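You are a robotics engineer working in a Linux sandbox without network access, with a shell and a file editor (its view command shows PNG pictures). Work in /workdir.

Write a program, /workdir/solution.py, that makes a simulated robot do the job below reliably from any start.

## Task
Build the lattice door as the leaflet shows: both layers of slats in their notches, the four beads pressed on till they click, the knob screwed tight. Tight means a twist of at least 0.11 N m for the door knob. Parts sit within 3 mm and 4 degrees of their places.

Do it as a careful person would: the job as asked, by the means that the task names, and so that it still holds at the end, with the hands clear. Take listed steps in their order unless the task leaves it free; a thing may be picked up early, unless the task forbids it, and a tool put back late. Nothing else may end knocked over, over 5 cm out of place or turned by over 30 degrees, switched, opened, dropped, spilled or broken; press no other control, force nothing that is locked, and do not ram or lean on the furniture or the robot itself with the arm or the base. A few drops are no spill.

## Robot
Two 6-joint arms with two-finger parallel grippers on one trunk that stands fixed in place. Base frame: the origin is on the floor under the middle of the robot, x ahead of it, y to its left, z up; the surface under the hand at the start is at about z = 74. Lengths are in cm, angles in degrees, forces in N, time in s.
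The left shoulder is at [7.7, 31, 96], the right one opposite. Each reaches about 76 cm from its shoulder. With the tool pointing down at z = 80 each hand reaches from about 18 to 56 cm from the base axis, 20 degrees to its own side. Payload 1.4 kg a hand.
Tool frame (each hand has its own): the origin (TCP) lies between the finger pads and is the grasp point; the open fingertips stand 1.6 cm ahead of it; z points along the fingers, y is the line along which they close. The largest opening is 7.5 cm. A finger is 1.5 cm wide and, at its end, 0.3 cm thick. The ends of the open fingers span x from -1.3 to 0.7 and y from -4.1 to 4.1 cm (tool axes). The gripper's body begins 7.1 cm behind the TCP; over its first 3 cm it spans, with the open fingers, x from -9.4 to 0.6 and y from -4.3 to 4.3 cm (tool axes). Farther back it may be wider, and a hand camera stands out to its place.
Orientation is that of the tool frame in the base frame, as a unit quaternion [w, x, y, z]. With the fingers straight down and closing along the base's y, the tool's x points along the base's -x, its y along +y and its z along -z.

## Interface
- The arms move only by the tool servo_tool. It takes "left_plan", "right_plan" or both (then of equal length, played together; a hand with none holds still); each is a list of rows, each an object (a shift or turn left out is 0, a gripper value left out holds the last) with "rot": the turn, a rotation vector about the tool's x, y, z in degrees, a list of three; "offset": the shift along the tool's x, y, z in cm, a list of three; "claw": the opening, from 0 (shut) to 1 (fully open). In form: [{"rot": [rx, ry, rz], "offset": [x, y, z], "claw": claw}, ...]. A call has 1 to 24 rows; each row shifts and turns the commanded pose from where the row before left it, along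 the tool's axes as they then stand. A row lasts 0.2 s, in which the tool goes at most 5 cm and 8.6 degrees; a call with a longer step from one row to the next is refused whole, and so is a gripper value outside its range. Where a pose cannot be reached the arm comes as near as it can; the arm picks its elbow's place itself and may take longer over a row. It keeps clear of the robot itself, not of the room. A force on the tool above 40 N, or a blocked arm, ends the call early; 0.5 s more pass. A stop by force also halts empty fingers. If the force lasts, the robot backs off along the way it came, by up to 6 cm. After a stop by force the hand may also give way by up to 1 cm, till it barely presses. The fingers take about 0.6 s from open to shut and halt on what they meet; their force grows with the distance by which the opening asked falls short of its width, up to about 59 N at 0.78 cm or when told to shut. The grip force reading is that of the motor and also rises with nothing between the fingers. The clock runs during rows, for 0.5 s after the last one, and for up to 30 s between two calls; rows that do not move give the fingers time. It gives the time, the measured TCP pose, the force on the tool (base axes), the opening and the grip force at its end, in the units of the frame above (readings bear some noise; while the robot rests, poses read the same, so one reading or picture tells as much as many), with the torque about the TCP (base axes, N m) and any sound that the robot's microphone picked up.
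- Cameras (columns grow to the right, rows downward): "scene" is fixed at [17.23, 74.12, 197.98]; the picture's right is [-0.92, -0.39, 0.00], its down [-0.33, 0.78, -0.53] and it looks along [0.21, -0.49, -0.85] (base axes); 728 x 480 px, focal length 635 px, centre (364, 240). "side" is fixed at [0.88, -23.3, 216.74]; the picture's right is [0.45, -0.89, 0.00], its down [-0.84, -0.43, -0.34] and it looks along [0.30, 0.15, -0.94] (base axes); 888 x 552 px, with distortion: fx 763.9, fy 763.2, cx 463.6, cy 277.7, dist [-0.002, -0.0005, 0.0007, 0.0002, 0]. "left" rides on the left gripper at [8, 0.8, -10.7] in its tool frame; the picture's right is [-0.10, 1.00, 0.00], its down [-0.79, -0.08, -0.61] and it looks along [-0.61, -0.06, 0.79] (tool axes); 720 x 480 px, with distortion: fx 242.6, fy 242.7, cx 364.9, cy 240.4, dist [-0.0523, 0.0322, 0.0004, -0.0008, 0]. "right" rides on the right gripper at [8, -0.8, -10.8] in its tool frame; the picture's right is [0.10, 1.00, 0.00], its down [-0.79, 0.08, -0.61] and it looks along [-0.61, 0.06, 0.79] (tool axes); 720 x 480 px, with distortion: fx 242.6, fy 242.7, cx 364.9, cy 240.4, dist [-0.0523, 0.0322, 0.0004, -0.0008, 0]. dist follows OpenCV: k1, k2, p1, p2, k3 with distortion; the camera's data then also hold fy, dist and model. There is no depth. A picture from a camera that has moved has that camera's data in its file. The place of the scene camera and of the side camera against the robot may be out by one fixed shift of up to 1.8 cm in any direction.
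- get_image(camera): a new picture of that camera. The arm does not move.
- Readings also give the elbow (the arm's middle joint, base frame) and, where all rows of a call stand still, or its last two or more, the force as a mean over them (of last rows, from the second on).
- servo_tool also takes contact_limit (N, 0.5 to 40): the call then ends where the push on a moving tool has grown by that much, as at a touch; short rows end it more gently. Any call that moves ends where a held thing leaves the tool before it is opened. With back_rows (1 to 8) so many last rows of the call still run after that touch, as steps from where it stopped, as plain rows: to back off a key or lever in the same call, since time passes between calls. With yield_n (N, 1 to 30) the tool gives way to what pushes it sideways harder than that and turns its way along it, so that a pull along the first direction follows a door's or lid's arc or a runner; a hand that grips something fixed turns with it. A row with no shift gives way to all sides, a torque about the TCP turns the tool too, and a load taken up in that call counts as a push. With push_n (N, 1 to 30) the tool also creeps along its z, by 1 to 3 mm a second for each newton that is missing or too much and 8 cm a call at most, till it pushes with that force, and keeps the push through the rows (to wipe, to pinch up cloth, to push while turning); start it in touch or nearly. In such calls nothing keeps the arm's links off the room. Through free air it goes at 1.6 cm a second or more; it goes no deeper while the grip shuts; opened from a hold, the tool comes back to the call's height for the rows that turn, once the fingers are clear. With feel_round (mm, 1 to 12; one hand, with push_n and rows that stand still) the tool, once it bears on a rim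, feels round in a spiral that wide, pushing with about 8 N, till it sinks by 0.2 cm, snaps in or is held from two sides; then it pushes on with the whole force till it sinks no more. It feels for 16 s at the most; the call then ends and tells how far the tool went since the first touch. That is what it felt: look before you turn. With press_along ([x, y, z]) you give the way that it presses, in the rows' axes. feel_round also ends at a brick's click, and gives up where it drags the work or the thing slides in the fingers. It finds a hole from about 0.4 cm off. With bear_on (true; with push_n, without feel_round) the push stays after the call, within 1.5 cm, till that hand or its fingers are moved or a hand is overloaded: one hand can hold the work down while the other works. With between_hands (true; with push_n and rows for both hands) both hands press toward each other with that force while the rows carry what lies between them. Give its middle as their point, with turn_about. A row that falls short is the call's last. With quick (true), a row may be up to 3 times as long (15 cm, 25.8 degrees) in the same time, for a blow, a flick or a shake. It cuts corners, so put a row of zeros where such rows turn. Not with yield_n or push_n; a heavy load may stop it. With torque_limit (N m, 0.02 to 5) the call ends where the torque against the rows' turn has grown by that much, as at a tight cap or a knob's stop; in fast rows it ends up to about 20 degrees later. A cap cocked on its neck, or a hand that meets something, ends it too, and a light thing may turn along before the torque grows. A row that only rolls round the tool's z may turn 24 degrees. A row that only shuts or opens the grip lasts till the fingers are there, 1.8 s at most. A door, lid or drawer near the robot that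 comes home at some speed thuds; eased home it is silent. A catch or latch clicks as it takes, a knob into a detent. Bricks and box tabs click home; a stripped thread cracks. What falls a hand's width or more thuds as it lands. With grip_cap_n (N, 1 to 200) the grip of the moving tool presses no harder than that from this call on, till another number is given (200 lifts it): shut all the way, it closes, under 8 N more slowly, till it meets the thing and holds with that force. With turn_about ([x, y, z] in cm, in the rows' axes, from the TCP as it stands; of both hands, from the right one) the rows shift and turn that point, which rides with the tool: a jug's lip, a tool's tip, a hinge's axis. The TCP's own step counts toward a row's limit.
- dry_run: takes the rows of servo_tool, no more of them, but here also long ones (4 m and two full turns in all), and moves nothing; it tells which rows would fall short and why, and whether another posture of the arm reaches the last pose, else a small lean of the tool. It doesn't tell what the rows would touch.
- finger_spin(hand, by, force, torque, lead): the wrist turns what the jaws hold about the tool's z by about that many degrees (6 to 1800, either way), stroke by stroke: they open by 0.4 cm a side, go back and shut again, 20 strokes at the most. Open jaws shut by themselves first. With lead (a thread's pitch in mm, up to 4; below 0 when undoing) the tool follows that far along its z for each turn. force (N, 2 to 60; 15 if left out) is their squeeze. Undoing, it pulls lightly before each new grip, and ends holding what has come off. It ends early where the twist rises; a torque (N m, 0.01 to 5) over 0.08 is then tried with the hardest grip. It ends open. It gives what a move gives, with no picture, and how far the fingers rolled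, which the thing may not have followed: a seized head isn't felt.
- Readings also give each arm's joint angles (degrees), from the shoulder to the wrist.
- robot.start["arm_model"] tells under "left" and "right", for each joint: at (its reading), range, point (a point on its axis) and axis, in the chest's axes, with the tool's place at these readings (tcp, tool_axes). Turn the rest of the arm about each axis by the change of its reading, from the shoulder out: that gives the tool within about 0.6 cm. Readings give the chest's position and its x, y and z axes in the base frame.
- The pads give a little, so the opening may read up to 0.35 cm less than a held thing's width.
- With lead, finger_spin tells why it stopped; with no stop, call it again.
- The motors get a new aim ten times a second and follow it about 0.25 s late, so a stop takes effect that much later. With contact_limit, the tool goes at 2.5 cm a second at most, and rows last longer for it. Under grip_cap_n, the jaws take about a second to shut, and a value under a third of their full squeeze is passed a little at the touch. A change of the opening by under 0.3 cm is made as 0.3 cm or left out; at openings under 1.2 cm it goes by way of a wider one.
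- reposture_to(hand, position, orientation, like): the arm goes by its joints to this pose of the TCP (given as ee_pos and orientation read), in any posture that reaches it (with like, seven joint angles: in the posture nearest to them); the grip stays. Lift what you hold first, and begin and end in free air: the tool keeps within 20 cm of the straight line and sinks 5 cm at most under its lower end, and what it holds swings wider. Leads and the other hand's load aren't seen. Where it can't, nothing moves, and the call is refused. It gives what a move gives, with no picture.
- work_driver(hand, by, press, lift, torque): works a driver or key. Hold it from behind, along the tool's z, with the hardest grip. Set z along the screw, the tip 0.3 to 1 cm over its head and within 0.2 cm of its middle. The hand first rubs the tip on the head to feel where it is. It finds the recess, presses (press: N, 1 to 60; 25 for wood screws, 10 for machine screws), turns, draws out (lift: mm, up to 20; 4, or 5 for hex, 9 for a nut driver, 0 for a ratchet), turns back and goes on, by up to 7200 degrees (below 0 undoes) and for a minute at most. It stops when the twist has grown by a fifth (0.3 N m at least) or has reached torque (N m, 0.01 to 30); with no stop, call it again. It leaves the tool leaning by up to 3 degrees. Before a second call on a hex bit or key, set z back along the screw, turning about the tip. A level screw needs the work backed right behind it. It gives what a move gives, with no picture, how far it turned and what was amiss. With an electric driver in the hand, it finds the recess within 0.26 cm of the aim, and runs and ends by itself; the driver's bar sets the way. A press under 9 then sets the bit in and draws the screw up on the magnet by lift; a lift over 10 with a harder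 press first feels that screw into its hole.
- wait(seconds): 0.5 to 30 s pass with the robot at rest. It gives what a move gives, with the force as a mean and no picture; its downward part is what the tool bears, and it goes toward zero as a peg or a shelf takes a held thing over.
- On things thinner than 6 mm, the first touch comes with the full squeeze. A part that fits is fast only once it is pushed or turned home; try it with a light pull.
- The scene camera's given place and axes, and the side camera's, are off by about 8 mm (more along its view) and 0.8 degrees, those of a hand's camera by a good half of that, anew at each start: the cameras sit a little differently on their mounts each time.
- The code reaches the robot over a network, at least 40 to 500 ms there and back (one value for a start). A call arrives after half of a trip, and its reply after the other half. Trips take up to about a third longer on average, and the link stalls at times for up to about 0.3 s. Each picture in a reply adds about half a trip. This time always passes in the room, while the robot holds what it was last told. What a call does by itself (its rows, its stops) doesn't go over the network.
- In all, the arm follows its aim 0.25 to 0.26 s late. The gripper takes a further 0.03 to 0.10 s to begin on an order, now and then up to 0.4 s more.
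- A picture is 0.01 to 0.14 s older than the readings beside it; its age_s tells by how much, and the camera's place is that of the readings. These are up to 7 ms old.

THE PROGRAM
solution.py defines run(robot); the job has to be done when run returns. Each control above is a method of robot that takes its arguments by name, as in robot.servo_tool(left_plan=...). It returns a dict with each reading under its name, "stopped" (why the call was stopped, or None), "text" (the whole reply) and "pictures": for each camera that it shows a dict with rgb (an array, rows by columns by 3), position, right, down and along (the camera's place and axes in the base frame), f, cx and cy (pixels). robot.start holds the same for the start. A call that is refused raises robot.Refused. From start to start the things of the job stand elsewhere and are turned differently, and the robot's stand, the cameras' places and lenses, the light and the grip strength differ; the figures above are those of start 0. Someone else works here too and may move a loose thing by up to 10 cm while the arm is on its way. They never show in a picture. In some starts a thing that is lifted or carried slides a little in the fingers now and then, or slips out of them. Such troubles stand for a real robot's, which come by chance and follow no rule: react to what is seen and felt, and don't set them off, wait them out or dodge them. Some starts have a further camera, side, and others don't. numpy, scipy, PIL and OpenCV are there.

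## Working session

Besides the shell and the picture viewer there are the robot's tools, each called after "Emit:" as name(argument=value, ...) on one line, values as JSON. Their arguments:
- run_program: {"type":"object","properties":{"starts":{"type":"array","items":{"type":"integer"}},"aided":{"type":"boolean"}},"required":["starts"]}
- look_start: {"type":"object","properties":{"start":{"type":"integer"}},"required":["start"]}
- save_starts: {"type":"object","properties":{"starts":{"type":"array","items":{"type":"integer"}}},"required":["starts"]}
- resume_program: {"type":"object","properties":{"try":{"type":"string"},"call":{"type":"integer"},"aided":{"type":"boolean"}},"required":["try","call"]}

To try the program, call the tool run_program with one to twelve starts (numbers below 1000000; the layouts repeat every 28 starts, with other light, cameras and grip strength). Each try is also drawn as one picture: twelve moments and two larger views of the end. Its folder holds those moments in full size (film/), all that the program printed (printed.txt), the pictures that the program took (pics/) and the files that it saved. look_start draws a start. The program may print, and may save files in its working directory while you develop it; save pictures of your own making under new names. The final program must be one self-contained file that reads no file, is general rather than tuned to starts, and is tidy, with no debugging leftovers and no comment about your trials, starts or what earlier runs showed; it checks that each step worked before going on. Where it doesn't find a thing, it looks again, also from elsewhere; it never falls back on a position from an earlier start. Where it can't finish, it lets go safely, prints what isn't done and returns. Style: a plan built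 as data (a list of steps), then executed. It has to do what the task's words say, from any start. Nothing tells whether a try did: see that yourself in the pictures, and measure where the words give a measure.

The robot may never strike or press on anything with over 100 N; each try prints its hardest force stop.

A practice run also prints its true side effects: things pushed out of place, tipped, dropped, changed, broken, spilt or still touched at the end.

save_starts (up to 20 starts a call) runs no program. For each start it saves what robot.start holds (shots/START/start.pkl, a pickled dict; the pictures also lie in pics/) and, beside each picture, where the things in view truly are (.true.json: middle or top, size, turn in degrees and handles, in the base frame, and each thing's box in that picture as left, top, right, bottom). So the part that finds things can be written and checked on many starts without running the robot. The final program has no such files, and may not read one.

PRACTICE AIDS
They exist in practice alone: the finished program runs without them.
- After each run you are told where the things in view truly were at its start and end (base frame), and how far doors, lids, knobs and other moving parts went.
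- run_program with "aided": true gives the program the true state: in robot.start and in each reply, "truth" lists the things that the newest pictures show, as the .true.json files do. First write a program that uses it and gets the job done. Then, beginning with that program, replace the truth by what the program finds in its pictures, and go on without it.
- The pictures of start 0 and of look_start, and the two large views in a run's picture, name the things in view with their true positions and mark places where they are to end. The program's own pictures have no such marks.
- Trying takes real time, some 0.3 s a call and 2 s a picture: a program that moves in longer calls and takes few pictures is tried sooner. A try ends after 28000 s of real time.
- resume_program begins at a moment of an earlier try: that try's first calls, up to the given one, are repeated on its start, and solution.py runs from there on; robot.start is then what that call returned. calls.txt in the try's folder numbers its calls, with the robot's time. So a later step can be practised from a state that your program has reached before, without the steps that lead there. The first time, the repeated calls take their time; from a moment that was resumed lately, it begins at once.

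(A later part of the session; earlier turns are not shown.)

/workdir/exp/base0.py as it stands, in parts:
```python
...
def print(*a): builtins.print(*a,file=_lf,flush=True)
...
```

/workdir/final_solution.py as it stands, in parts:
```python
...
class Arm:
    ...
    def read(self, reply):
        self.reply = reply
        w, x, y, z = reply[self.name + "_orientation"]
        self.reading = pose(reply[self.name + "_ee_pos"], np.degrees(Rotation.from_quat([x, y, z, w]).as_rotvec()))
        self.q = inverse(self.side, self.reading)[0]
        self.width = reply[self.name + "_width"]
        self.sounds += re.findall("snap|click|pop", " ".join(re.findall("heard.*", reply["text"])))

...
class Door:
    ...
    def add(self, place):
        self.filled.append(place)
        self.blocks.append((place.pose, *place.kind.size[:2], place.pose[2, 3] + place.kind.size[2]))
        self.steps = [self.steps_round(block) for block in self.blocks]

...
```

```bash
cd /workdir; sed -n 905,1250p final_solution.py
```

```text
    """Points along the underside of a part."""
    return vec(np.linspace(-0.5, 0.5, 9) * kind.size[0], 0, 0)


def to_plate(points, radii=0):
    return (norm(np.maximum(abs(points) - PLATE, 0), axis=-1) - radii).min(-1)


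def lifting(solid):
    """The shifts that lift a part off the table, first out from under the robot's plate."""
    near = solid[abs(solid[:, 1]) < PLATE[1] + 8, 0].min(initial=100)
    outward = max(PLATE[0] + 4 - near, 0)
    return pose([(0, 0, 1.6), (outward, 0, 1.8), (outward, 0, CARRY)])


def azimuth_of(side, points):
    offsets = points - shoulder(side)
    return np.degrees(np.arctan2(offsets[..., 1], offsets[..., 0]))


class Reach:
    """Tells how much room a hand has at its poses, and finds ways between them."""

    def __init__(self, door, table):
        self.door, self.table = door, table
        if table:
            knobs = [footprint(part.solid, 2.5) for part in table.parts if part.kind in KNOBS]
            self.to_high = distance_to(np.any(knobs + [footprint(door.solid)], axis=0))
            self.to_low = distance_to(np.any([footprint(thing.solid) for thing in table.parts + [door]], axis=0))

    def room(self, arm, tools, load=None):
        """The least margin in cm to the arm's limits, the robot and the things around; load is in tool axes."""
        q, slack = arm.joints_for(tools)
        hand = apply(tools, HAND)
        limits = [slack - 0.8, (np.minimum(q - JOINT_LOW, JOINT_HIGH - q).min(-1) - 4) / 3,
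                  to_plate(apply(forward(arm.side, q), GUARDED), GUARDED_RADII),
                  norm((hand[..., -1, :] - shoulder(arm.side))[..., :2], axis=-1) - 9.5]
        margins = [np.min(limits, axis=0) - arm.caution]
        if self.table:
            under = cells(hand)
            floor = np.select([self.to_high[under] < HAND_RADII + 1, self.to_low[under] < HAND_RADII + 4], [PIN_TOP + 0.2, 1.3], 0.6)
            margins.append(3 * (hand[..., 2] - HAND_RADII - TABLE - floor).min(-1))
            margins.append((self.table.to_tall[under] - HAND_RADII - 1.5).min(-1))
            if load is not None:
                load = apply(tools, load)
                margins += [to_plate(load) - 2.8, self.table.to_tall[cells(load)].min(-1) - 2]
        return np.min(margins, axis=0)

    def way(self, arm, start, end, load=None):
        """Poses that swing the hand round its shoulder from start to end, bulging where that needs room."""
        def polar(tool):
            x, y, z = tool[:3, 3] - shoulder(arm.side)
            azimuth, yaw = azimuth_of(arm.side, tool[:3, 3]), np.degrees(np.arctan2(-tool[0, 1], tool[1, 1]))
            tilt = twist(inv(flat(0, 0, 0, yaw)) @ tool @ inv(DOWN))[3:]
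            return np.array([np.hypot(x, y), azimuth, z, wrap(yaw - azimuth), *tilt])

        first, last = polar(start), polar(end)
        count = int(max(norm(end[:3, 3] - start[:3, 3]) / 3.2, norm(last[3:] - first[3:]) / 6)) + 2
        share = np.arange(1, count + 1) / count
        outward, upward = grid(np.arange(-14, 15, 2), [0, 3, 6, 10])
        bulge = np.minimum(1.3 * np.sin(np.pi * share), 1)
        radius, azimuth, z, yaw, *tilt = (first + share[:, None] * (last - first)).T
        ways = (pose(shoulder(arm.side)) @ flat(0, 0, 0, azimuth)
                @ flat(radius + outward[:, None] * bulge, 0, z + upward[:, None] * bulge, yaw) @ pose(turn=vec(*tilt)) @ DOWN)
        lack = np.maximum(0.5 - self.room(arm, ways, load)[:, :-1], 0)
        best = np.argmin(20 * lack.max(1) + 5 * lack.mean(1) + 0.1 * (abs(outward) + upward))
        return ways[best]


def strain(room):
    """The cost of working with so little room."""
    return np.where(room >= 0, 2 / (np.maximum(room, 0) + 0.6), np.inf)


# ---------------------------------------------------------------- choosing grasps

HALF_TURNS = flat(0, 0, 0, [0, 180])
GRIP_PLAY = 1.1
# The middle of the finger pads, in tool axes.
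PADS = pose((-0.25, 0, 0))
# A way to take a part, which lies at origin; a bar has its +x end on the camera's side of the hand.
# It goes on either to its place, turned by turn, or to the spot: a Part that tells how to set it down.
Grasp = namedtuple("Grasp", "cost arm part origin tool turn spot")
# Where the shut fingertips come down, and how they move on from there.
Touch = namedtuple("Touch", "cost arm tool shift")


def finger_faces(opening):
    """Points on the fingers' outer faces, in tool axes."""
    z, share, side = grid(np.arange(1.2, -4, -0.7), np.linspace(0, 1, 4), [-1, 1])
    thick, back = (np.interp(-z, -FINGER[:, 0], FINGER[:, i]) for i in (1, 2))
    return vec(FINGER_FRONT + share * (back - FINGER_FRONT), side * (opening / 2 + thick), z)


def symmetries(kind):
    return {KNOB: flat(0, 0, 0, np.arange(0, 360, 15)), LYING_KNOB: HALF_TURNS[:1]}.get(kind, HALF_TURNS)


def grasps(kind):
    """Tool poses in a part's axes, where along it the fingertips are, and their costs."""
    if kind in (KNOB, UPTURNED_KNOB):
        lean = np.arange(0, 46, 15)
        return hand_pose(0, 0, 2.4, 180, lean) @ pose((0, 0, -0.75)) @ inv(PADS), np.zeros(len(lean)), lean / 15
    if kind == LYING_KNOB:
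        yaw, lean = grid([0, 180], np.arange(-42, 55, 4))
        return hand_pose(0.8, 0, 1.25, yaw, lean) @ pose((0.1, 0, -0.55)), np.zeros(len(yaw)), abs(lean) / 40
    inset, lean = grid(np.arange(1.5, kind.size[0] - 1.4, 0.8), np.arange(-15, 46, 5))
    along = kind.size[0] / 2 - inset
    tools = hand_pose(along + 1.2 * np.sin(np.radians(lean)), 0, 1.72, 180, lean)
    return tools, along, abs(lean - 8) / 15 + abs(inset - 7) / 3


def rests(kind):
    """The ways to set a part down, the better first: each the kind that it then is, with its axes in the present ones."""
    return [(KNOB, LYING)] * (kind == LYING_KNOB) + [(kind, np.eye(4))]


def anchor(kind):
    """How far from its middle a part is held in its place: at its ends or by its pins."""
    return PIN_OFFSET if kind in BEADS else kind.size[0] / 2


def tilted(place, back=0.0, aside=0.0, up=0.0, rise=0.0, swing=0.0):
    """A bar in its seat's axes: the near end drawn back, aside and up, the far end higher still by rise
    and swung round the near one."""
    span = anchor(place.kind)
    return flat(span - back, aside, up, swing) @ pose(turn=(0, np.degrees(rise / span / 2), 0)) @ pose((-span, 0, 0))


def stages(place):
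    """The poses, in its seat's axes, that a part passes on its way in."""
    passed = [np.eye(4), pose((0, 0, CARRY - place.pose[2, 3]))]
    if place.kind == KNOB:
        return passed + list(flat(0, 0, 0, [-50, 50]))
    return passed + [tilted(place, back=1, rise=1.8)] * (place.kind in SLATS)


def strokes(kind):
    """Ways to push a part, in its axes: the point that the fingertips meet, the way out from it, and the part's move.
    A bar swings round its other end or slides along; the knob rolls, and what stands on edge or on its head falls over."""
    length, width, height = kind.size
    if kind not in BARS:
        turns = symmetries(KNOB if kind in KNOBS else kind)
        return [(vec(0, 0, height - 0.8) + out * width / 2, out, (*-4 * out, 0, 0, 0), np.zeros(3)) for out in turns[:, :3, 1]]
    swings = [(vec(end * (length / 2 - 1.5), side * width / 2, 0.1), vec(0, side, 0),
               (0, 0, 0, 0, 0, -end * side * angle), vec(-0.4 * end * length, 0, 0))
              for end, side, angle in zip(*grid([1, -1], [1, -1], [20, 40, 60]))]
    return swings + [(vec(end * length / 2, 0, 0.1), vec(end, 0, 0), (-end * way, 0, 0, 0, 0, 0), np.zeros(3))
                     for end, way in zip(*grid([1, -1], [5, 10, 15, 20]))]


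def cheapest(options):
    return min((option for option in options if np.isfinite(option.cost)), key=lambda option: option.cost, default=None)


class Chooser:
    """Weighs the ways to take parts from the table and to bring them to their places.
    Wariness is the extra gap that the fingers are to have beside them."""

    def __init__(self, arms, reach, wariness):
        self.arms, self.reach, self.wariness = arms, reach, wariness
        self.door, self.table = reach.door, reach.table

    def nearer_arm(self, point):
        return min(self.arms, key=lambda arm: norm(shoulder(arm.side) - point))

    def others(self, part, *reserved):
        """The distance to everything else that lies on the table, and to the reserved solids."""
        solids = [self.door.solid, *reserved] + [other.solid for other in self.table.parts if other is not part]
        return distance_to(np.any([footprint(solid) for solid in solids], axis=0))

    def taking(self, arm, kind, origins, tools, others):
        """The costs of these grasps on a part that lies at these origins."""
        poses = origins[..., None, :, :] @ tools
        room = np.minimum(self.reach.room(arm, poses), self.reach.room(arm, raised(poses, CARRY)))
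        opening = kind.size[1] + GRIP_PLAY
        tips = vec(*grid([-1.2, 0.5], np.array([-1, 1]) * (opening + 0.5) / 2, 0.8))
        gap = np.minimum(others[cells(apply(poses, tips))].min(-1), self.door.distance(apply(poses, finger_faces(opening))))
        return strain(room) + np.where(gap > 0.2 + self.wariness, 5 * np.maximum(1 + self.wariness - gap, 0), np.inf)

    def placing(self, arm, place, door=None):
        """The costs of a part's grasps at a place, for each way round."""
        tools, along, costs = grasps(place.kind)
        seats = ((self.door.pose if door is None else door) @ place.pose @ symmetries(place.kind))[:, None]
        room = np.min([self.reach.room(arm, seats @ stage @ tools) for stage in stages(place)], axis=0)
        fits = (abs(along) <= place.leeway) & (place.kind.size[0] / 2 - along < 9)
        if place.kind == KNOB:
            fits &= tools[:, 2, 2] < -0.99
        return np.where(fits, costs + 2 * strain(room), np.inf)

    def serving(self, arm, kind, place):
        """The costs of a part's grasps for its next move toward the place, if it has one."""
        tools, _, costs = grasps(kind)
        if place is None:
            return costs
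        if kind == place.kind:
            return self.placing(arm, place).min(0)
        upright = raised(inv(LYING) @ tools, TABLE)
        clear = np.minimum(*[(apply(poses, HAND)[..., 2] - HAND_RADII).min(-1) for poses in (upright, raised(tools, TABLE))])
        return strain(3 * (clear - TABLE - 0.6))

    def direct(self, part, place, others):
        """The cheapest grasp that brings a part straight to a place, or None."""
        tools, origins, options = grasps(part.kind)[0], part.pose @ symmetries(part.kind), []
        for arm in self.arms if part.kind == place.kind else []:
            total = self.taking(arm, part.kind, origins, tools, others)[:, None] + self.placing(arm, place)
            end, turn, index = np.unravel_index(total.argmin(), total.shape)
            options.append(Grasp(total.min(), arm, part, origins[end], tools[index], symmetries(part.kind)[turn], None))
        return cheapest(options)

    def spots(self, kind, place, others):
        """Free spots for a part, and the costs of going on from there toward the place, straight or by a detour."""
        spots = flat(*grid(np.arange(22, 60, 2.5), np.arange(-55, 56, 2.5), [TABLE], np.arange(0, 360, 22.5)))
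        free = np.min([others, self.table.to_edge, self.table.to_tall - 2], axis=0)
        gap = free[cells(apply(spots, spine(kind)))].min(-1) - kind.size[1] / 2
        chosen = (gap > 1.6) & (to_plate(apply(spots, spine(kind))) > 4)
        spots, gap, onward = spots[chosen], gap[chosen], []
        for arm in self.arms:
            tools, serving = grasps(kind)[0], self.serving(arm, kind, place)
            best, detour = np.argsort(serving)[:12:3], 25 if np.isfinite(serving).any() else 50
            onward.append((self.taking(arm, kind, spots, tools[best], others) + serving[best]).min(1))
            onward.append(self.taking(arm, kind, spots, tools[:13][::-3 if kind in BARS else 1], others).min(1) + detour)
        costs = np.min(onward, axis=0) + 6 / np.minimum(gap, 6)
        return spots[np.isfinite(costs)], costs[np.isfinite(costs)]

    def putting(self, arm, kind, tool, spots, costs, others):
        """The cheapest of these spots to set down a part that is held by this grasp, and its cost."""
        if not len(spots):
            return np.inf, None
        costs = costs + self.taking(arm, kind, spots, tool[None], others)[:, 0]
        return costs.min(), Part(kind, spots[costs.argmin()])

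    def transfer(self, part, place, *reserved):
        """The cheapest grasp that brings a part to a spot from which it can go on, or None."""
        if part.kind not in BARS + [KNOB, LYING_KNOB]:
            return None
        tools, _, costs = grasps(part.kind)
        origins, others, options = part.pose @ symmetries(part.kind), self.others(part, *reserved), []
        takings = [self.taking(arm, part.kind, origins, tools, self.others(part)) + costs for arm in self.arms]
        for kind, axes in rests(part.kind) if np.isfinite(takings).any() else []:
            spots = self.spots(kind, place, others)
            for arm, taking in zip(self.arms, takings):
                if kind != part.kind:
                    taking = taking + self.serving(arm, part.kind, KNOB_PLACE)
                for end, index in zip(*np.unravel_index(np.argsort(taking, axis=None)[:12], taking.shape)):
                    if np.isfinite(taking[end, index]):
                        cost, spot = self.putting(arm, kind, inv(axes) @ tools[index], *spots, others)
                        options.append(Grasp(taking[end, index] + cost, arm, part, origins[end], tools[index], None, spot))
            if cheapest(options):
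                break
        return cheapest(options)

    def retrieving(self, part):
        """The cheapest grasp on a bar that lies on top of other things, or None."""
        tools, _, costs = grasps(part.kind)
        origins, heights = part.pose @ HALF_TURNS, relief(self.door, self.table.parts)
        poses = origins[:, None] @ tools
        beside = np.array([-2, -1, 1, 2]) * 0.4 + np.array([-1, -1, 1, 1]) * part.kind.size[1] / 2
        tips = apply(poses, vec(*grid([-1, 0, 0.5], beside, [TIP])))
        clashes = np.maximum(TABLE + heights[cells(tips)] - tips[..., 2], 0).max(-1)
        options = []
        for arm in self.arms:
            total = strain(np.minimum(*[self.reach.room(arm, raised(poses, up)) for up in (0, CARRY - 3)])) + costs + 20 * clashes
            end, index = np.unravel_index(total.argmin(), total.shape)
            options.append(Grasp(total.min(), arm, part, origins[end], tools[index], None, None))
        return cheapest(options)

    def part_for(self, place):
        """The part for a place, leaving fit parts for the other open places of its kind."""
        places = [place] + [other for other in PLACES if other.kind == place.kind and other not in self.door.filled + [place]]
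        parts = [part for part in self.table.parts if part.kind.name.endswith(place.kind.name)]
        if not parts:
            raise Trouble(f"no {place.kind.name} is to be seen")
        costs = np.zeros((len(places), len(parts)))
        for column, part in enumerate(parts):
            others, nearer = self.others(part), self.nearer_arm(part.pose[:3, 3])
            for row, other in enumerate(places):
                grasp = self.direct(part, other, others)
                detour = 40 + norm(part.pose[:2, 3]) / 10 + min(self.placing(nearer, other).min(), 40)
                costs[row, column] = grasp.cost if grasp else detour
        costs[0] *= 1.1
        return parts[linear_sum_assignment(costs[:len(parts)])[1][0]]

    def outlook(self, arm, points, direction):
        """The pose from which a hand's camera sees these points best, slanting from this direction."""
        middle = points.mean(0)
        x, y, z, yaw, lean = grid(np.arange(-18, 13, 3), np.arange(-15, 16, 3), TABLE + np.array([9, 13, 17]),
                                  np.arange(-90, 91, 30), [-15, 0, 15, 30])
        tools = hand_pose(middle[0] + x, middle[1] + y, z, azimuth_of(arm.side, middle) + yaw, lean)
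        cameras = tools @ arm.mount()
        seen, rays = apply(inv(cameras), points), cameras[:, None, :3, 3] - points
        across, down = (seen[..., i] / np.maximum(seen[..., 2], 0.5) for i in (0, 1))
        clear = (abs(across) < 1.3) & (abs(down) < 0.85) & ((down < -0.15) | (abs(across) > 0.35 + 0.9 * down))
        slant = (rays @ direction / rays[..., 2]).mean(1)
        turn = norm(twist(inv(arm.goal) @ tools)[:, 3:], axis=1)
        costs = (strain(self.reach.room(arm, tools)) + 40 * (1 - clear.mean(1)) + 8 * abs(slant - 0.6)
                 + norm(rays, axis=-1).max(1) / 4 + turn / 60)
        return tools[costs.argmin()]

    def touching(self, arm, tip, shift, most_tilt, spare_door=False):
        """The cheapest way to set the shut fingertips on this point and to move them by the shift."""
        tilt, roll = grid(np.arange(-min(most_tilt, 24), most_tilt + 1, 4), np.arange(-105, 106, 15))
        tools = hand_pose(*tip, azimuth_of(arm.side, tip), tilt) @ pose((0, 0, -TIP), vec(0, 0, roll))
        room = np.min([self.reach.room(arm, pose(way) @ raised(tools, up)) for way in (0 * shift, shift) for up in (0, CARRY)], axis=0)
        costs = strain(room) + abs(tilt - 8) / 12 + abs(roll) / 90 + 2 * np.maximum(-tools[:, :3, 0] @ shift / (norm(shift) + 1), 0)
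        if spare_door:
            sweep = apply(tools, finger_faces(0)) + np.linspace(0, 1, 9)[:, None, None, None] * shift
            costs += 15 * np.maximum(0.7 - self.door.distance(sweep).min(0), 0)
        return Touch(costs.min(), arm, tools[costs.argmin()], shift)

    def awkwardness(self, kind, where, others):
        """How hard it is to take a part that lies there."""
        taking = min(self.taking(arm, kind, where @ symmetries(kind), grasps(kind)[0], others).min() for arm in self.arms)
        points = apply(where, spine(kind))
        hemmed_in = max(4.5 - self.door.distance(points[:, None]).max(), 0)
        return min(taking, 12) + 6 * hemmed_in + min(norm(points - shoulder(arm.side), axis=1).min() for arm in self.arms) / 2

    def raking(self, part):
        """The best stroke that pushes a part to where a hand can take it, or None."""
        others, options = self.others(part), []
        free = np.min([others, self.table.to_edge - 2, self.table.to_tall - 2], axis=0)
        for point, out, move, pivot in strokes(part.kind):
            way = part.pose @ pose(pivot) @ nudge(np.outer([0.4, 0.7, 1], move)) @ pose(-pivot)
            if self.table.to_edge[cells(way[-1][:3, 3])] < min(4, self.table.to_edge[cells(part.pose[:3, 3])]):
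                continue
            unturned = pose(apply(way[-1], point) - apply(part.pose, point)) @ part.pose
            crowding = np.maximum(2.5 - free[cells(apply(np.array([*way, unturned]), spine(part.kind)))], 0).max(-1)
            cost = self.awkwardness(part.kind, way[-1], others) + 5 * crowding[:-1].mean() + 2 * crowding[-1]
            for behind in (2.4, 1.5, 0.7):
                start, end = apply(part.pose, point + behind * out), apply(way[-1], point + 0.8 * out)
                for arm in self.arms if others[cells(start)] > 0.9 else []:
                    touch = self.touching(arm, start, end - start, 56, spare_door=True)
                    options.append(touch._replace(cost=cost + touch.cost + 4 / behind))
        return cheapest(options)


# ---------------------------------------------------------------- looking and handling

# Where the left hand looks from in a survey: x, y, z, yaw, lean. The right hand mirrors it.
SURVEY = [(28, 45, 95, 20, 0), (42, 50, 102, 20, 30), (42, 24, 102, -8, 30),
          (28, 22, 95, -15, 0), (28, 4, 95, -25, 0), (38, 4, 101, -20, 22)]
FURTHER_LOOKS = [(36, 36, 98, 0, 10), (32, 54, 97, -10, 10)]
# Close looks at the door for the calibration: distance short of its middle, z, yaw, lean, bank.
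CLOSE_LOOKS = [(4, 86, 0, 20, 0), (10, 86, 60, 0, 0), (8, 88, 0, 10, 20), (10, 86, -60, 0, 0), (8, 88, 0, 10, -20), (10, 84, 0, 0, 0)]

# What a hand holds: the part's kind and its pose in tool axes.
```

```bash
cd /workdir; sed -n 1250,1590p final_solution.py
```

```text
# What a hand holds: the part's kind and its pose in tool axes.
Load = namedtuple("Load", "kind pose")


def squared(held):
    """A part's pose in tool axes once the pads have squared it up between them."""
    across = held[:3, 1] * np.sign(held[1, 1])
    return pose(held[:3, 3] * [1, 0, 1], np.degrees(np.cross(across, (0, 1, 0)))) @ pose(-held[:3, 3]) @ held


def bar_score(fit, kind):
    """How well a bar fits, with extra weight on its +x end and the hole beside it."""
    marks = (fit.points[:, 0] > 0) & (abs(fit.points[:, 1]) < kind.size[1] / 2 - 0.01)
    return fit.score + 0.2 * fit.matched[marks].sum() / max(marks.sum(), 10)


class Bench:
    """The arms, and what they have found out about the door and the table."""

    def __init__(self, robot):
        self.sounds = []
        self.arms = [Arm(robot, name, self.sounds) for name in ("left", "right")]
        self.door, self.table = Door(), None
        self.unfinished = None
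        self.fallen = None
        self.slides = 0
        self.wariness = 0.0

    @property
    def clicked(self):
        return self.sounds[-1:] in (["snap"], ["click"])

    @property
    def reach(self):
        return Reach(self.door, self.table)

    @property
    def chooser(self):
        return Chooser(self.arms, self.reach, self.wariness)

    def swing(self, arm, goal, **options):
        load = arm.held and apply(arm.held.pose, spine(arm.held.kind))
        arm.move(self.reach.way(arm, arm.goal, goal, load), speed=4.5, **options)
        arm.recover_aim()

    def park(self, arm):
        if norm(twist(inv(arm.goal) @ PARK[arm.side])[:3]) > 4:
            self.swing(arm, PARK[arm.side])

    def travel(self, arm, goal, **options):
        """Takes a hand through free air to the goal, with the other one out of its way."""
        self.park(next(other for other in self.arms if other is not arm))
        self.swing(arm, goal, **options)

    def look_from(self, arm, goal, **options):
        self.travel(arm, goal, **options)
        return View(arm)

    def look_round(self, arm, looks=SURVEY, opening=MAX_OPENING):
        return [self.look_from(arm, hand_pose(x, y * arm.side, z, yaw * arm.side, lean), opening=opening)
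                for x, y, z, yaw, lean in looks]

    def look_at(self, points, direction):
        """A close picture of these points by the nearer hand, slanting from this direction."""
        arm = self.chooser.nearer_arm(points.mean(0))
        return self.look_from(arm, self.chooser.outlook(arm, points, direction), opening=0)

    def map_table(self, views):
        """Finds the parts in these pictures; if some are missing, looks behind the frame's rails and from elsewhere too."""
        self.table = Table(views, self.door)
        if len(self.table.parts) + len(self.door.filled) < len(PLACES):
            strip = vec(FRAME_SIZE / 2 + 2, np.linspace(-12, 12, 5), 0)
            sides = self.door.pose @ flat(0, 0, 0, [0, 90, 180, 270])
            further = [self.look_at(apply(side, strip), side[:3, 0]) for side in sides]
            further += [view for arm in self.arms for view in self.look_round(arm, FURTHER_LOOKS, opening=0)]
            self.table = Table(views + further, self.door, self.table.top)

    def facing_door(self, arm, short, z, yaw, lean, bank):
        """A pose on the line from the shoulder to the door's middle, short of it and within easy reach."""
        middle = self.door.pose[:3, 3]
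        radius = min(norm((middle - shoulder(arm.side))[:2]) - short, 52 if lean > 15 else 46)
        return flat(*shoulder(arm.side)[:2], 0, azimuth_of(arm.side, middle)) @ hand_pose(radius, 0, z, yaw, lean, bank)

    def get_bearings(self):
        """Finds the door, calibrates both arms on it and surveys the table."""
        sightings, strays, fingers, wide, close = [], [], [], [], []
        self.door.pose = None
        for arm in self.arms:
            arm.errors = USUAL_ERRORS

        def sight(view, fit):
            """Adds a picture to the calibration. Returns whether it agrees with the others."""
            if not is_door(fit) or len(fit.points) < 260:
                return False
            sightings.append((view.arm, view.q, inv(view.camera) @ fit.pose))
            where, misfits = calibrate(self.arms, sightings, fingers, self.door.pose)
            agrees = misfits.max() < 0.55 and norm(view.arm.errors[16:]) < 0.9
            if not agrees:
                strays.append(sightings.pop())
                if len(strays) > 2 or not sightings:
                    raise Trouble("the door frame has moved")
                where, _ = calibrate(self.arms, sightings, fingers, self.door.pose)
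            self.door.pose = where
            return agrees

        def look_closely(arm, look):
            close.append(self.look_from(arm, self.facing_door(arm, *look)))
            return sight(close[-1], self.door.fit(close[-1], self.door.pose))

        for arm in self.arms:
            views = self.look_round(arm)
            fingers += [(arm, tip) for tip in map(locate_fingers, views) if tip is not None]
            view, fit = self.search_door(views[-3:])
            sight(view, fit)
            for look in CLOSE_LOOKS:
                look_closely(arm, look)
            for other in views[2:]:
                if other is not view:
                    sight(other, self.door.fit(other, self.door.pose))
            if sum(seer is arm for seer, _, _ in sightings) < 5:
                raise Trouble("the door frame is not seen well enough")
            wide += views
        # Both arms have met the door in one place only if the first still finds it there.
        if not any(look_closely(self.arms[0], look) for look in CLOSE_LOOKS[:2]):
            raise Trouble("the door frame has moved")
        self.door.pose = max(self.door.pose @ HALF_TURNS, key=lambda way: sum(self.door.stud_sign(view, way) for view in close))
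        self.map_table(wide)

    def search_door(self, views):
        """Finds the door in these pictures. Returns the one that shows it best, and the fit."""
        view, fit = max(((view, self.door.search(view)) for view in views), key=lambda pair: pair[1].matched.sum())
        turned = fit.pose @ flat(0, 0, 0, [0, 90, 180, 270])
        if self.door.pose is not None:
            turned = turned[[abs(yaw_of(inv(self.door.pose) @ turned)).argmin()]]
        fit = max((self.door.fit(view, guess) for guess in turned), key=lambda fit: fit.score)
        if not is_door(fit):
            raise Trouble("the door frame is not to be seen")
        self.door.pose = level(fit.pose)
        return view, fit

    def survey(self):
        """Looks over the whole table again."""
        left, right = (self.look_round(arm) for arm in self.arms)
        self.search_door(left[-2:] + right[-2:])
        self.map_table(left + right)

    def see_door(self, view, *covered):
        """The door's pose as this arm meets it here; these solids may hide some of it."""
        held = view.arm.held
        if held:
            covered += (apply(view.tool @ held.pose, corners(held.kind.size)),)
        fit = self.door.fit(view, self.door.pose, covered)
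        if not is_door(fit) or norm(apply(fit.pose, FRAME_BOX) - self.door.solid, axis=1).max() > 1.5:
            raise Trouble("the door frame is not where it was")
        self.door.pose = level(fit.pose)
        return fit.pose

    def see_load(self, view):
        """Measures how a bar lies in the fingers, and makes sure that it has not slid in them."""
        kind, held = view.arm.held
        fit_bar = partial(view.fit, hidden=view.gripper_mask(1), pivot=inv(held)[:3, 3])
        guess, edges, score = view.tool @ held, partial(bar_edges, kind), partial(bar_score, kind=kind)
        loosely, tightly = (0.6, 0.03, 0.4, 0.1, 6, 0.4), (0.3, 0.03, 0.02, 0.1, 0.2, 0.4)
        steady = fit_bar(edges, guess, tightly, (5, 3, 2))
        rough = fit_bar(partial(bar_outline, kind), guess, loosely, (24, 14, 8), by_colour=True).pose
        tipped = [fit_bar(edges, start, loosely, (8, 5, 3, 2)) for start in (guess, rough)]
        shifts = inv(held)[0, 3] - np.arange(kind.size[0] / 2, -kind.size[0] / 2, -0.5)
        shifted = [fit_bar(edges, guess @ pose((shift, 0, 0)), tightly, (5, 3, 2)) for shift in shifts if 1.5 < abs(shift) < 10]
        slid = max(tipped + shifted, key=score)
        if max(score(slid) - score(steady), 0.6 - steady.score) > 0.2 + 0.15 * self.slides:
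            self.slides += 1
            view.arm.held = Load(kind, held @ pose(((inv(guess) @ slid.pose)[0, 3], 0, 0)))
            raise Trouble(f"the {kind.name} has slid in the fingers")
        view.arm.held = Load(kind, inv(view.tool) @ steady.pose)

    def sight_part(self, arm, part, origin, goal, opening):
        """Looks at a part from above the goal. Returns how far it is from where it was thought to be."""
        found = locate(self.look_from(arm, raised(goal, CARRY), opening=opening), part.kind, origin, self.door)
        if not found:
            raise Trouble(f"the {part.kind.name} is not where it was")
        part.kind, part.pose = found.kind, found.pose
        return found.pose @ inv(origin)

    def take(self, grasp):
        """Takes a part from the table. Returns False if it lies otherwise than the grasp expects."""
        arm, part, kind = grasp.arm, grasp.part, grasp.part.kind
        goal = grasp.origin @ grasp.tool
        change = self.sight_part(arm, part, grasp.origin, goal, kind.size[1] + GRIP_PLAY)
        if part.kind != kind or abs(yaw_of(change)) > 12 or self.reach.room(arm, change @ goal) < -0.35:
            return False
        self.lower(arm, change @ goal)
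        if arm.tool[2, 3] > goal[2, 3] + 0.62:
            self.wariness = min(self.wariness + 0.4, 1.2)
            raise Trouble(f"the fingers do not come down beside the {kind.name}")
        self.table.parts.remove(part)
        self.grip(arm, kind, part.pose)
        self.wariness = 0.0
        arm.move(lifting(part.solid) @ change @ goal, speed=2.5)
        if kind in BARS:
            self.see_load(View(arm))
        return True

    def lower(self, arm, goal):
        """Brings the open fingers down to the goal, making up for the joints' lag."""
        arm.move([raised(goal, 1.5)], speed=2.5, rest=0)
        arm.move([goal], speed=0.35)
        short = arm.tool[2, 3] - goal[2, 3]
        if short > 0.25:
            arm.move([raised(goal, -min(short, 0.8))], speed=0.3)

    def grip(self, arm, kind, where):
        held = squared(inv(arm.tool) @ where)
        arm.grip(0)
        if abs(arm.width + 0.15 - kind.size[1]) > 0.3:
            arm.grip(max(arm.width, kind.size[1]) + GRIP_PLAY)
            raise Trouble(f"the fingers missed the {kind.name}")
        arm.held = Load(kind, held)

    def release(self, arm):
        kind, arm.held = arm.held.kind, None
        arm.grip(kind.size[1] + GRIP_PLAY)

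    def rise(self, arm):
        arm.move([raised(arm.goal, max(TABLE + CARRY + 1.7 - arm.goal[2, 3], 0))], speed=2)

    def put_down(self, arm, spot):
        axes = dict(rests(arm.held.kind))[spot.kind]
        goal = spot.pose @ inv(arm.held.pose @ axes)
        self.travel(arm, raised(goal, CARRY))
        arm.move([raised(goal, 1)], speed=2, rest=0)
        arm.move([raised(goal, -0.25)], speed=0.4)
        self.table.parts.append(spot)
        self.release(arm)
        self.rise(arm)

    def drag(self, arm, start, shift, force):
        """Sets the shut fingertips down at start and moves them by the shift, pushing with the force."""
        arm.move([raised(start, 1.5)], speed=2, rest=0)
        arm.move([start], speed=0.35, rest=0)
        way = pose(np.linspace(0, 1, int(norm(shift)) + 2)[:, None] * shift) @ start
        pushes = [arm.bearing(tool, apply(tool, [(0, 0, TIP)]), force * (1 if index else np.array([0, 0, 1])))
                  for index, tool in enumerate(way)]
        arm.follow(pushes, speed=0.9, rest=2)
        arm.move([pose(-0.5 * unit(shift)) @ arm.tool], speed=1)
        self.rise(arm)

    def rake(self, part):
        """Pushes a part that no hand can take as it lies."""
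        touch, kind, origin = self.chooser.raking(part), part.kind, part.pose
        if not touch:
            raise Trouble(f"the {part.kind.name} is out of reach")
        tip = apply(touch.tool, (0, 0, TIP))
        down = 1.2 * (tip[2] < TABLE + 0.5)
        start = pose(apply(self.sight_part(touch.arm, part, origin, touch.tool, 0), tip) - tip) @ touch.tool
        if part.kind == kind and self.reach.room(touch.arm, start) > -0.3:
            self.drag(touch.arm, start, touch.shift, down * (unit(touch.shift) - (0, 0, 1)))
            self.survey()

    def fetch(self, place):
        """Gets the part for a place into a hand that can bring it there. Returns the grasp."""
        for _ in range(8):
            chooser = self.chooser
            part = chooser.part_for(place)
            grasp = chooser.direct(part, place, chooser.others(part)) or chooser.transfer(part, place)
            if not grasp:
                self.rake(part)
            elif self.take(grasp):
                if not grasp.spot:
                    return grasp
                self.put_down(grasp.arm, grasp.spot)
        raise Trouble(f"no hand can bring a {place.kind.name} to its place")

    def empty_hands(self):
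        """Lifts the hands and sets down what they still hold."""
        for arm in self.arms:
            arm.follow([])
            if arm.held and abs(arm.width + 0.15 - arm.held.kind.size[1]) > 0.4:
                self.fallen = Part(arm.held.kind, arm.tool @ arm.held.pose)
                self.release(arm)
            if norm(twist(inv(arm.aim) @ arm.reading)[:3]) > 12:
                arm.lose_aim()
            self.rise(arm)
            if arm.held:
                chooser, kind = self.chooser, arm.held.kind
                others = chooser.others(None)
                _, spot = chooser.putting(arm, kind, inv(arm.held.pose), *chooser.spots(kind, None, others), others)
                self.put_down(arm, spot)

    def retrieve(self, fallen):
        """Looks for a bar that has fallen, and moves it to a free spot if it lies on the door or on other parts."""
        where = level(fallen.pose)
        around = apply(where, np.vstack([spine(fallen.kind), circle(8, 8)]))
        views = [self.look_at(around, side * where[:3, 1]) for side in (1, -1)]
        fit = self.door.fit(views[-1], self.door.pose)
        if is_door(fit):
            self.door.pose = level(fit.pose)
        part = locate_fallen(views, fallen, self.door, self.table.parts)
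        if not part or self.chooser.others(None)[footprint(part.solid)].min() > 0:
            return
        grasp = self.chooser.retrieving(part)
        if grasp:
            goal = grasp.origin @ grasp.tool
            self.travel(grasp.arm, raised(goal, CARRY - 3), opening=part.kind.size[1] + 1.8)
            self.lower(grasp.arm, goal)
            self.fallen = part
            self.grip(grasp.arm, part.kind, grasp.origin)
            self.fallen = None
            grasp.arm.move([raised(goal, CARRY - 1)], speed=2)
            self.empty_hands()

    def regain(self):
        """After a trouble, brings the parts back to the table and looks it over."""
        self.empty_hands()
        fallen, self.fallen = self.fallen, None
        if fallen and fallen.kind not in KNOBS:
            self.retrieve(fallen)
        if self.table:
            self.survey()

    def withdraw(self):
        self.empty_hands()
        for arm in self.arms:
            self.park(arm)


# ---------------------------------------------------------------- the steps

class Seat:
    """A place as one arm meets it with a part in its fingers. A bar's near end is its +x end."""

    def __init__(self, bench, place):
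        self.bench, self.place, self.grasp = bench, place, bench.fetch(place)
        self.arm, self.correction = self.grasp.arm, np.eye(4)
        self.door = bench.door.pose

    @property
    def pose(self):
        return self.door @ self.place.pose @ self.grasp.turn

    def ends(self, where):
        return apply(where, vec(np.array([1, -1]) * anchor(self.place.kind), 0, 0))
```

```bash
cd /workdir; python3 - <<'E'
import ast,re,collections
s=open('final_solution.py').read();t=ast.parse(s)
defs=set()
for n in ast.walk(t):
    if isinstance(n,(ast.FunctionDef,ast.ClassDef)):defs.add(n.name)
    if isinstance(n,ast.Name) and isinstance(n.ctx,ast.Store):defs.add(n.id)
    if isinstance(n,ast.alias):defs.add(n.asname or n.name)
    if isinstance(n,ast.Attribute) and isinstance(n.ctx,ast.Store):defs.add(n.attr)
c=collections.Counter(re.findall(r'[A-Za-z_]\w*',s))
print('once:',[d for d in defs if c[d]<2])
# unused locals
for f in ast.walk(t):
    if isinstance(f,ast.FunctionDef):
        st={n.id for n in ast.walk(f) if isinstance(n,ast.Name) and isinstance(n.ctx,ast.Store)}|{a.arg for a in f.args.args}
        ld={n.id for n in ast.walk(f) if isinstance(n,ast.Name) and isinstance(n.ctx,ast.Load)}
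        u=st-ld-{'_','self'}
        if u:print(f.name,u)
import builtins
allst={n.id for n in ast.walk(t) if isinstance(n,ast.Name) and isinstance(n.ctx,ast.Store)}|defs|{a.arg for f in ast.walk(t) if isinstance(f,ast.arguments) for a in f.args+f.kwonlyargs+[x for x in (f.vararg,f.kwarg) if x]}|{h.name for h in ast.walk(t) if isinstance(h,ast.ExceptHandler)}
print('undefined:',{n.id for n in ast.walk(t) if isinstance(n,ast.Name) and isinstance(n.ctx,ast.Load)}-allst-set(dir(builtins)))
E
sed -n '/^def set_knob/,/^def turn_knob/p;/^# -* the plan/,$p' final_solution.py; cp final_solution.py solution.py; cp final_solution.py final_058.py
```

```text
once: ['run']
bar_top {'eye'}
undefined: set()
def set_knob(seat):
    """Feels for the frame's top, then tries spot after spot till the knob sinks onto its stud.
    Returns the pose that the pads should have there."""
    arm = seat.arm
    seat.hover(2)
    beside = seat.door @ pose((STUD[0] - 0.3, 3, FRAME_TOP)) @ seat.grasp.turn @ inv(arm.held.pose)
    arm.move([raised(beside, 1.8), raised(beside, -0.9)], speed=0.5, rest=2)
    felt = seat.misses()[:, 2].mean()
    on_bead = felt > 0.55
    sunk = felt - on_bead * SHORT_BEAD.size[2] + 0.72
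    arm.move([raised(beside, 2), seat.goal(up=2)], speed=1)
    for x, y in SEARCH:
        seat.settle(1.15, back=x, aside=y)
        stirring = [(dx, dy, -0.3) for dx, dy, _ in circle(1, 6)] + [(0, 0, -1)]
        for rubs in ([(0, 0, -0.3)], stirring, stirring):
            arm.move([seat.pushing(back=x + dx, aside=y + dy, up=up) for dx, dy, up in rubs], speed=0.4)
            if seat.misses()[:, 2].mean() < sunk:
                over = seat.pushing()
                over[:3, 3] = apply(arm.tool, (arm.held.pose[0, 3], 0, 0))
                return over
        arm.move([seat.pushing(up=2)], speed=0.4)
    raise Trouble("the knob does not find its stud")


def turn_knob(arm, over):
# ---------------------------------------------------------------- the plan

Step = namedtuple("Step", "name action")
PLAN = ([Step("find the frame and the parts", Bench.get_bearings), Step("bring the frame within reach", station_door)]
        + [Step(f"lay one {place.name}", partial(lay_slat, place=place)) for place in LOWER_SLATS + UPPER_SLATS]
        + [Step(f"press on one {place.name}", partial(press_bead, place=place)) for place in LONG_BEADS + SHORT_BEADS]
        + [Step("bring the stud within reach", bring_stud_near),
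           Step("screw the knob tight", partial(screw_knob, place=KNOB_PLACE))])
ATTEMPTS = 10


def carry_out(step, bench, troubles):
    """Does a step, looking afresh after each trouble. Returns whether it worked."""
    for attempt in range(ATTEMPTS):
        try:
            if attempt:
                bench.regain()
            step.action(bench)
            return True
        except troubles as trouble:
            print(f"{step.name}: {trouble}")
    return False


def run(robot):
    bench, troubles = Bench(robot), (Trouble, robot.Refused, LookupError, ValueError, cv2.error)
    for index, step in enumerate(PLAN):
        if not carry_out(step, bench, troubles):
            print("Not done:", "; ".join(step.name for step in PLAN[index:]))
            break
    else:
        print("The lattice door is built.")
    carry_out(Step("clear the hands", Bench.withdraw), bench, troubles)
```

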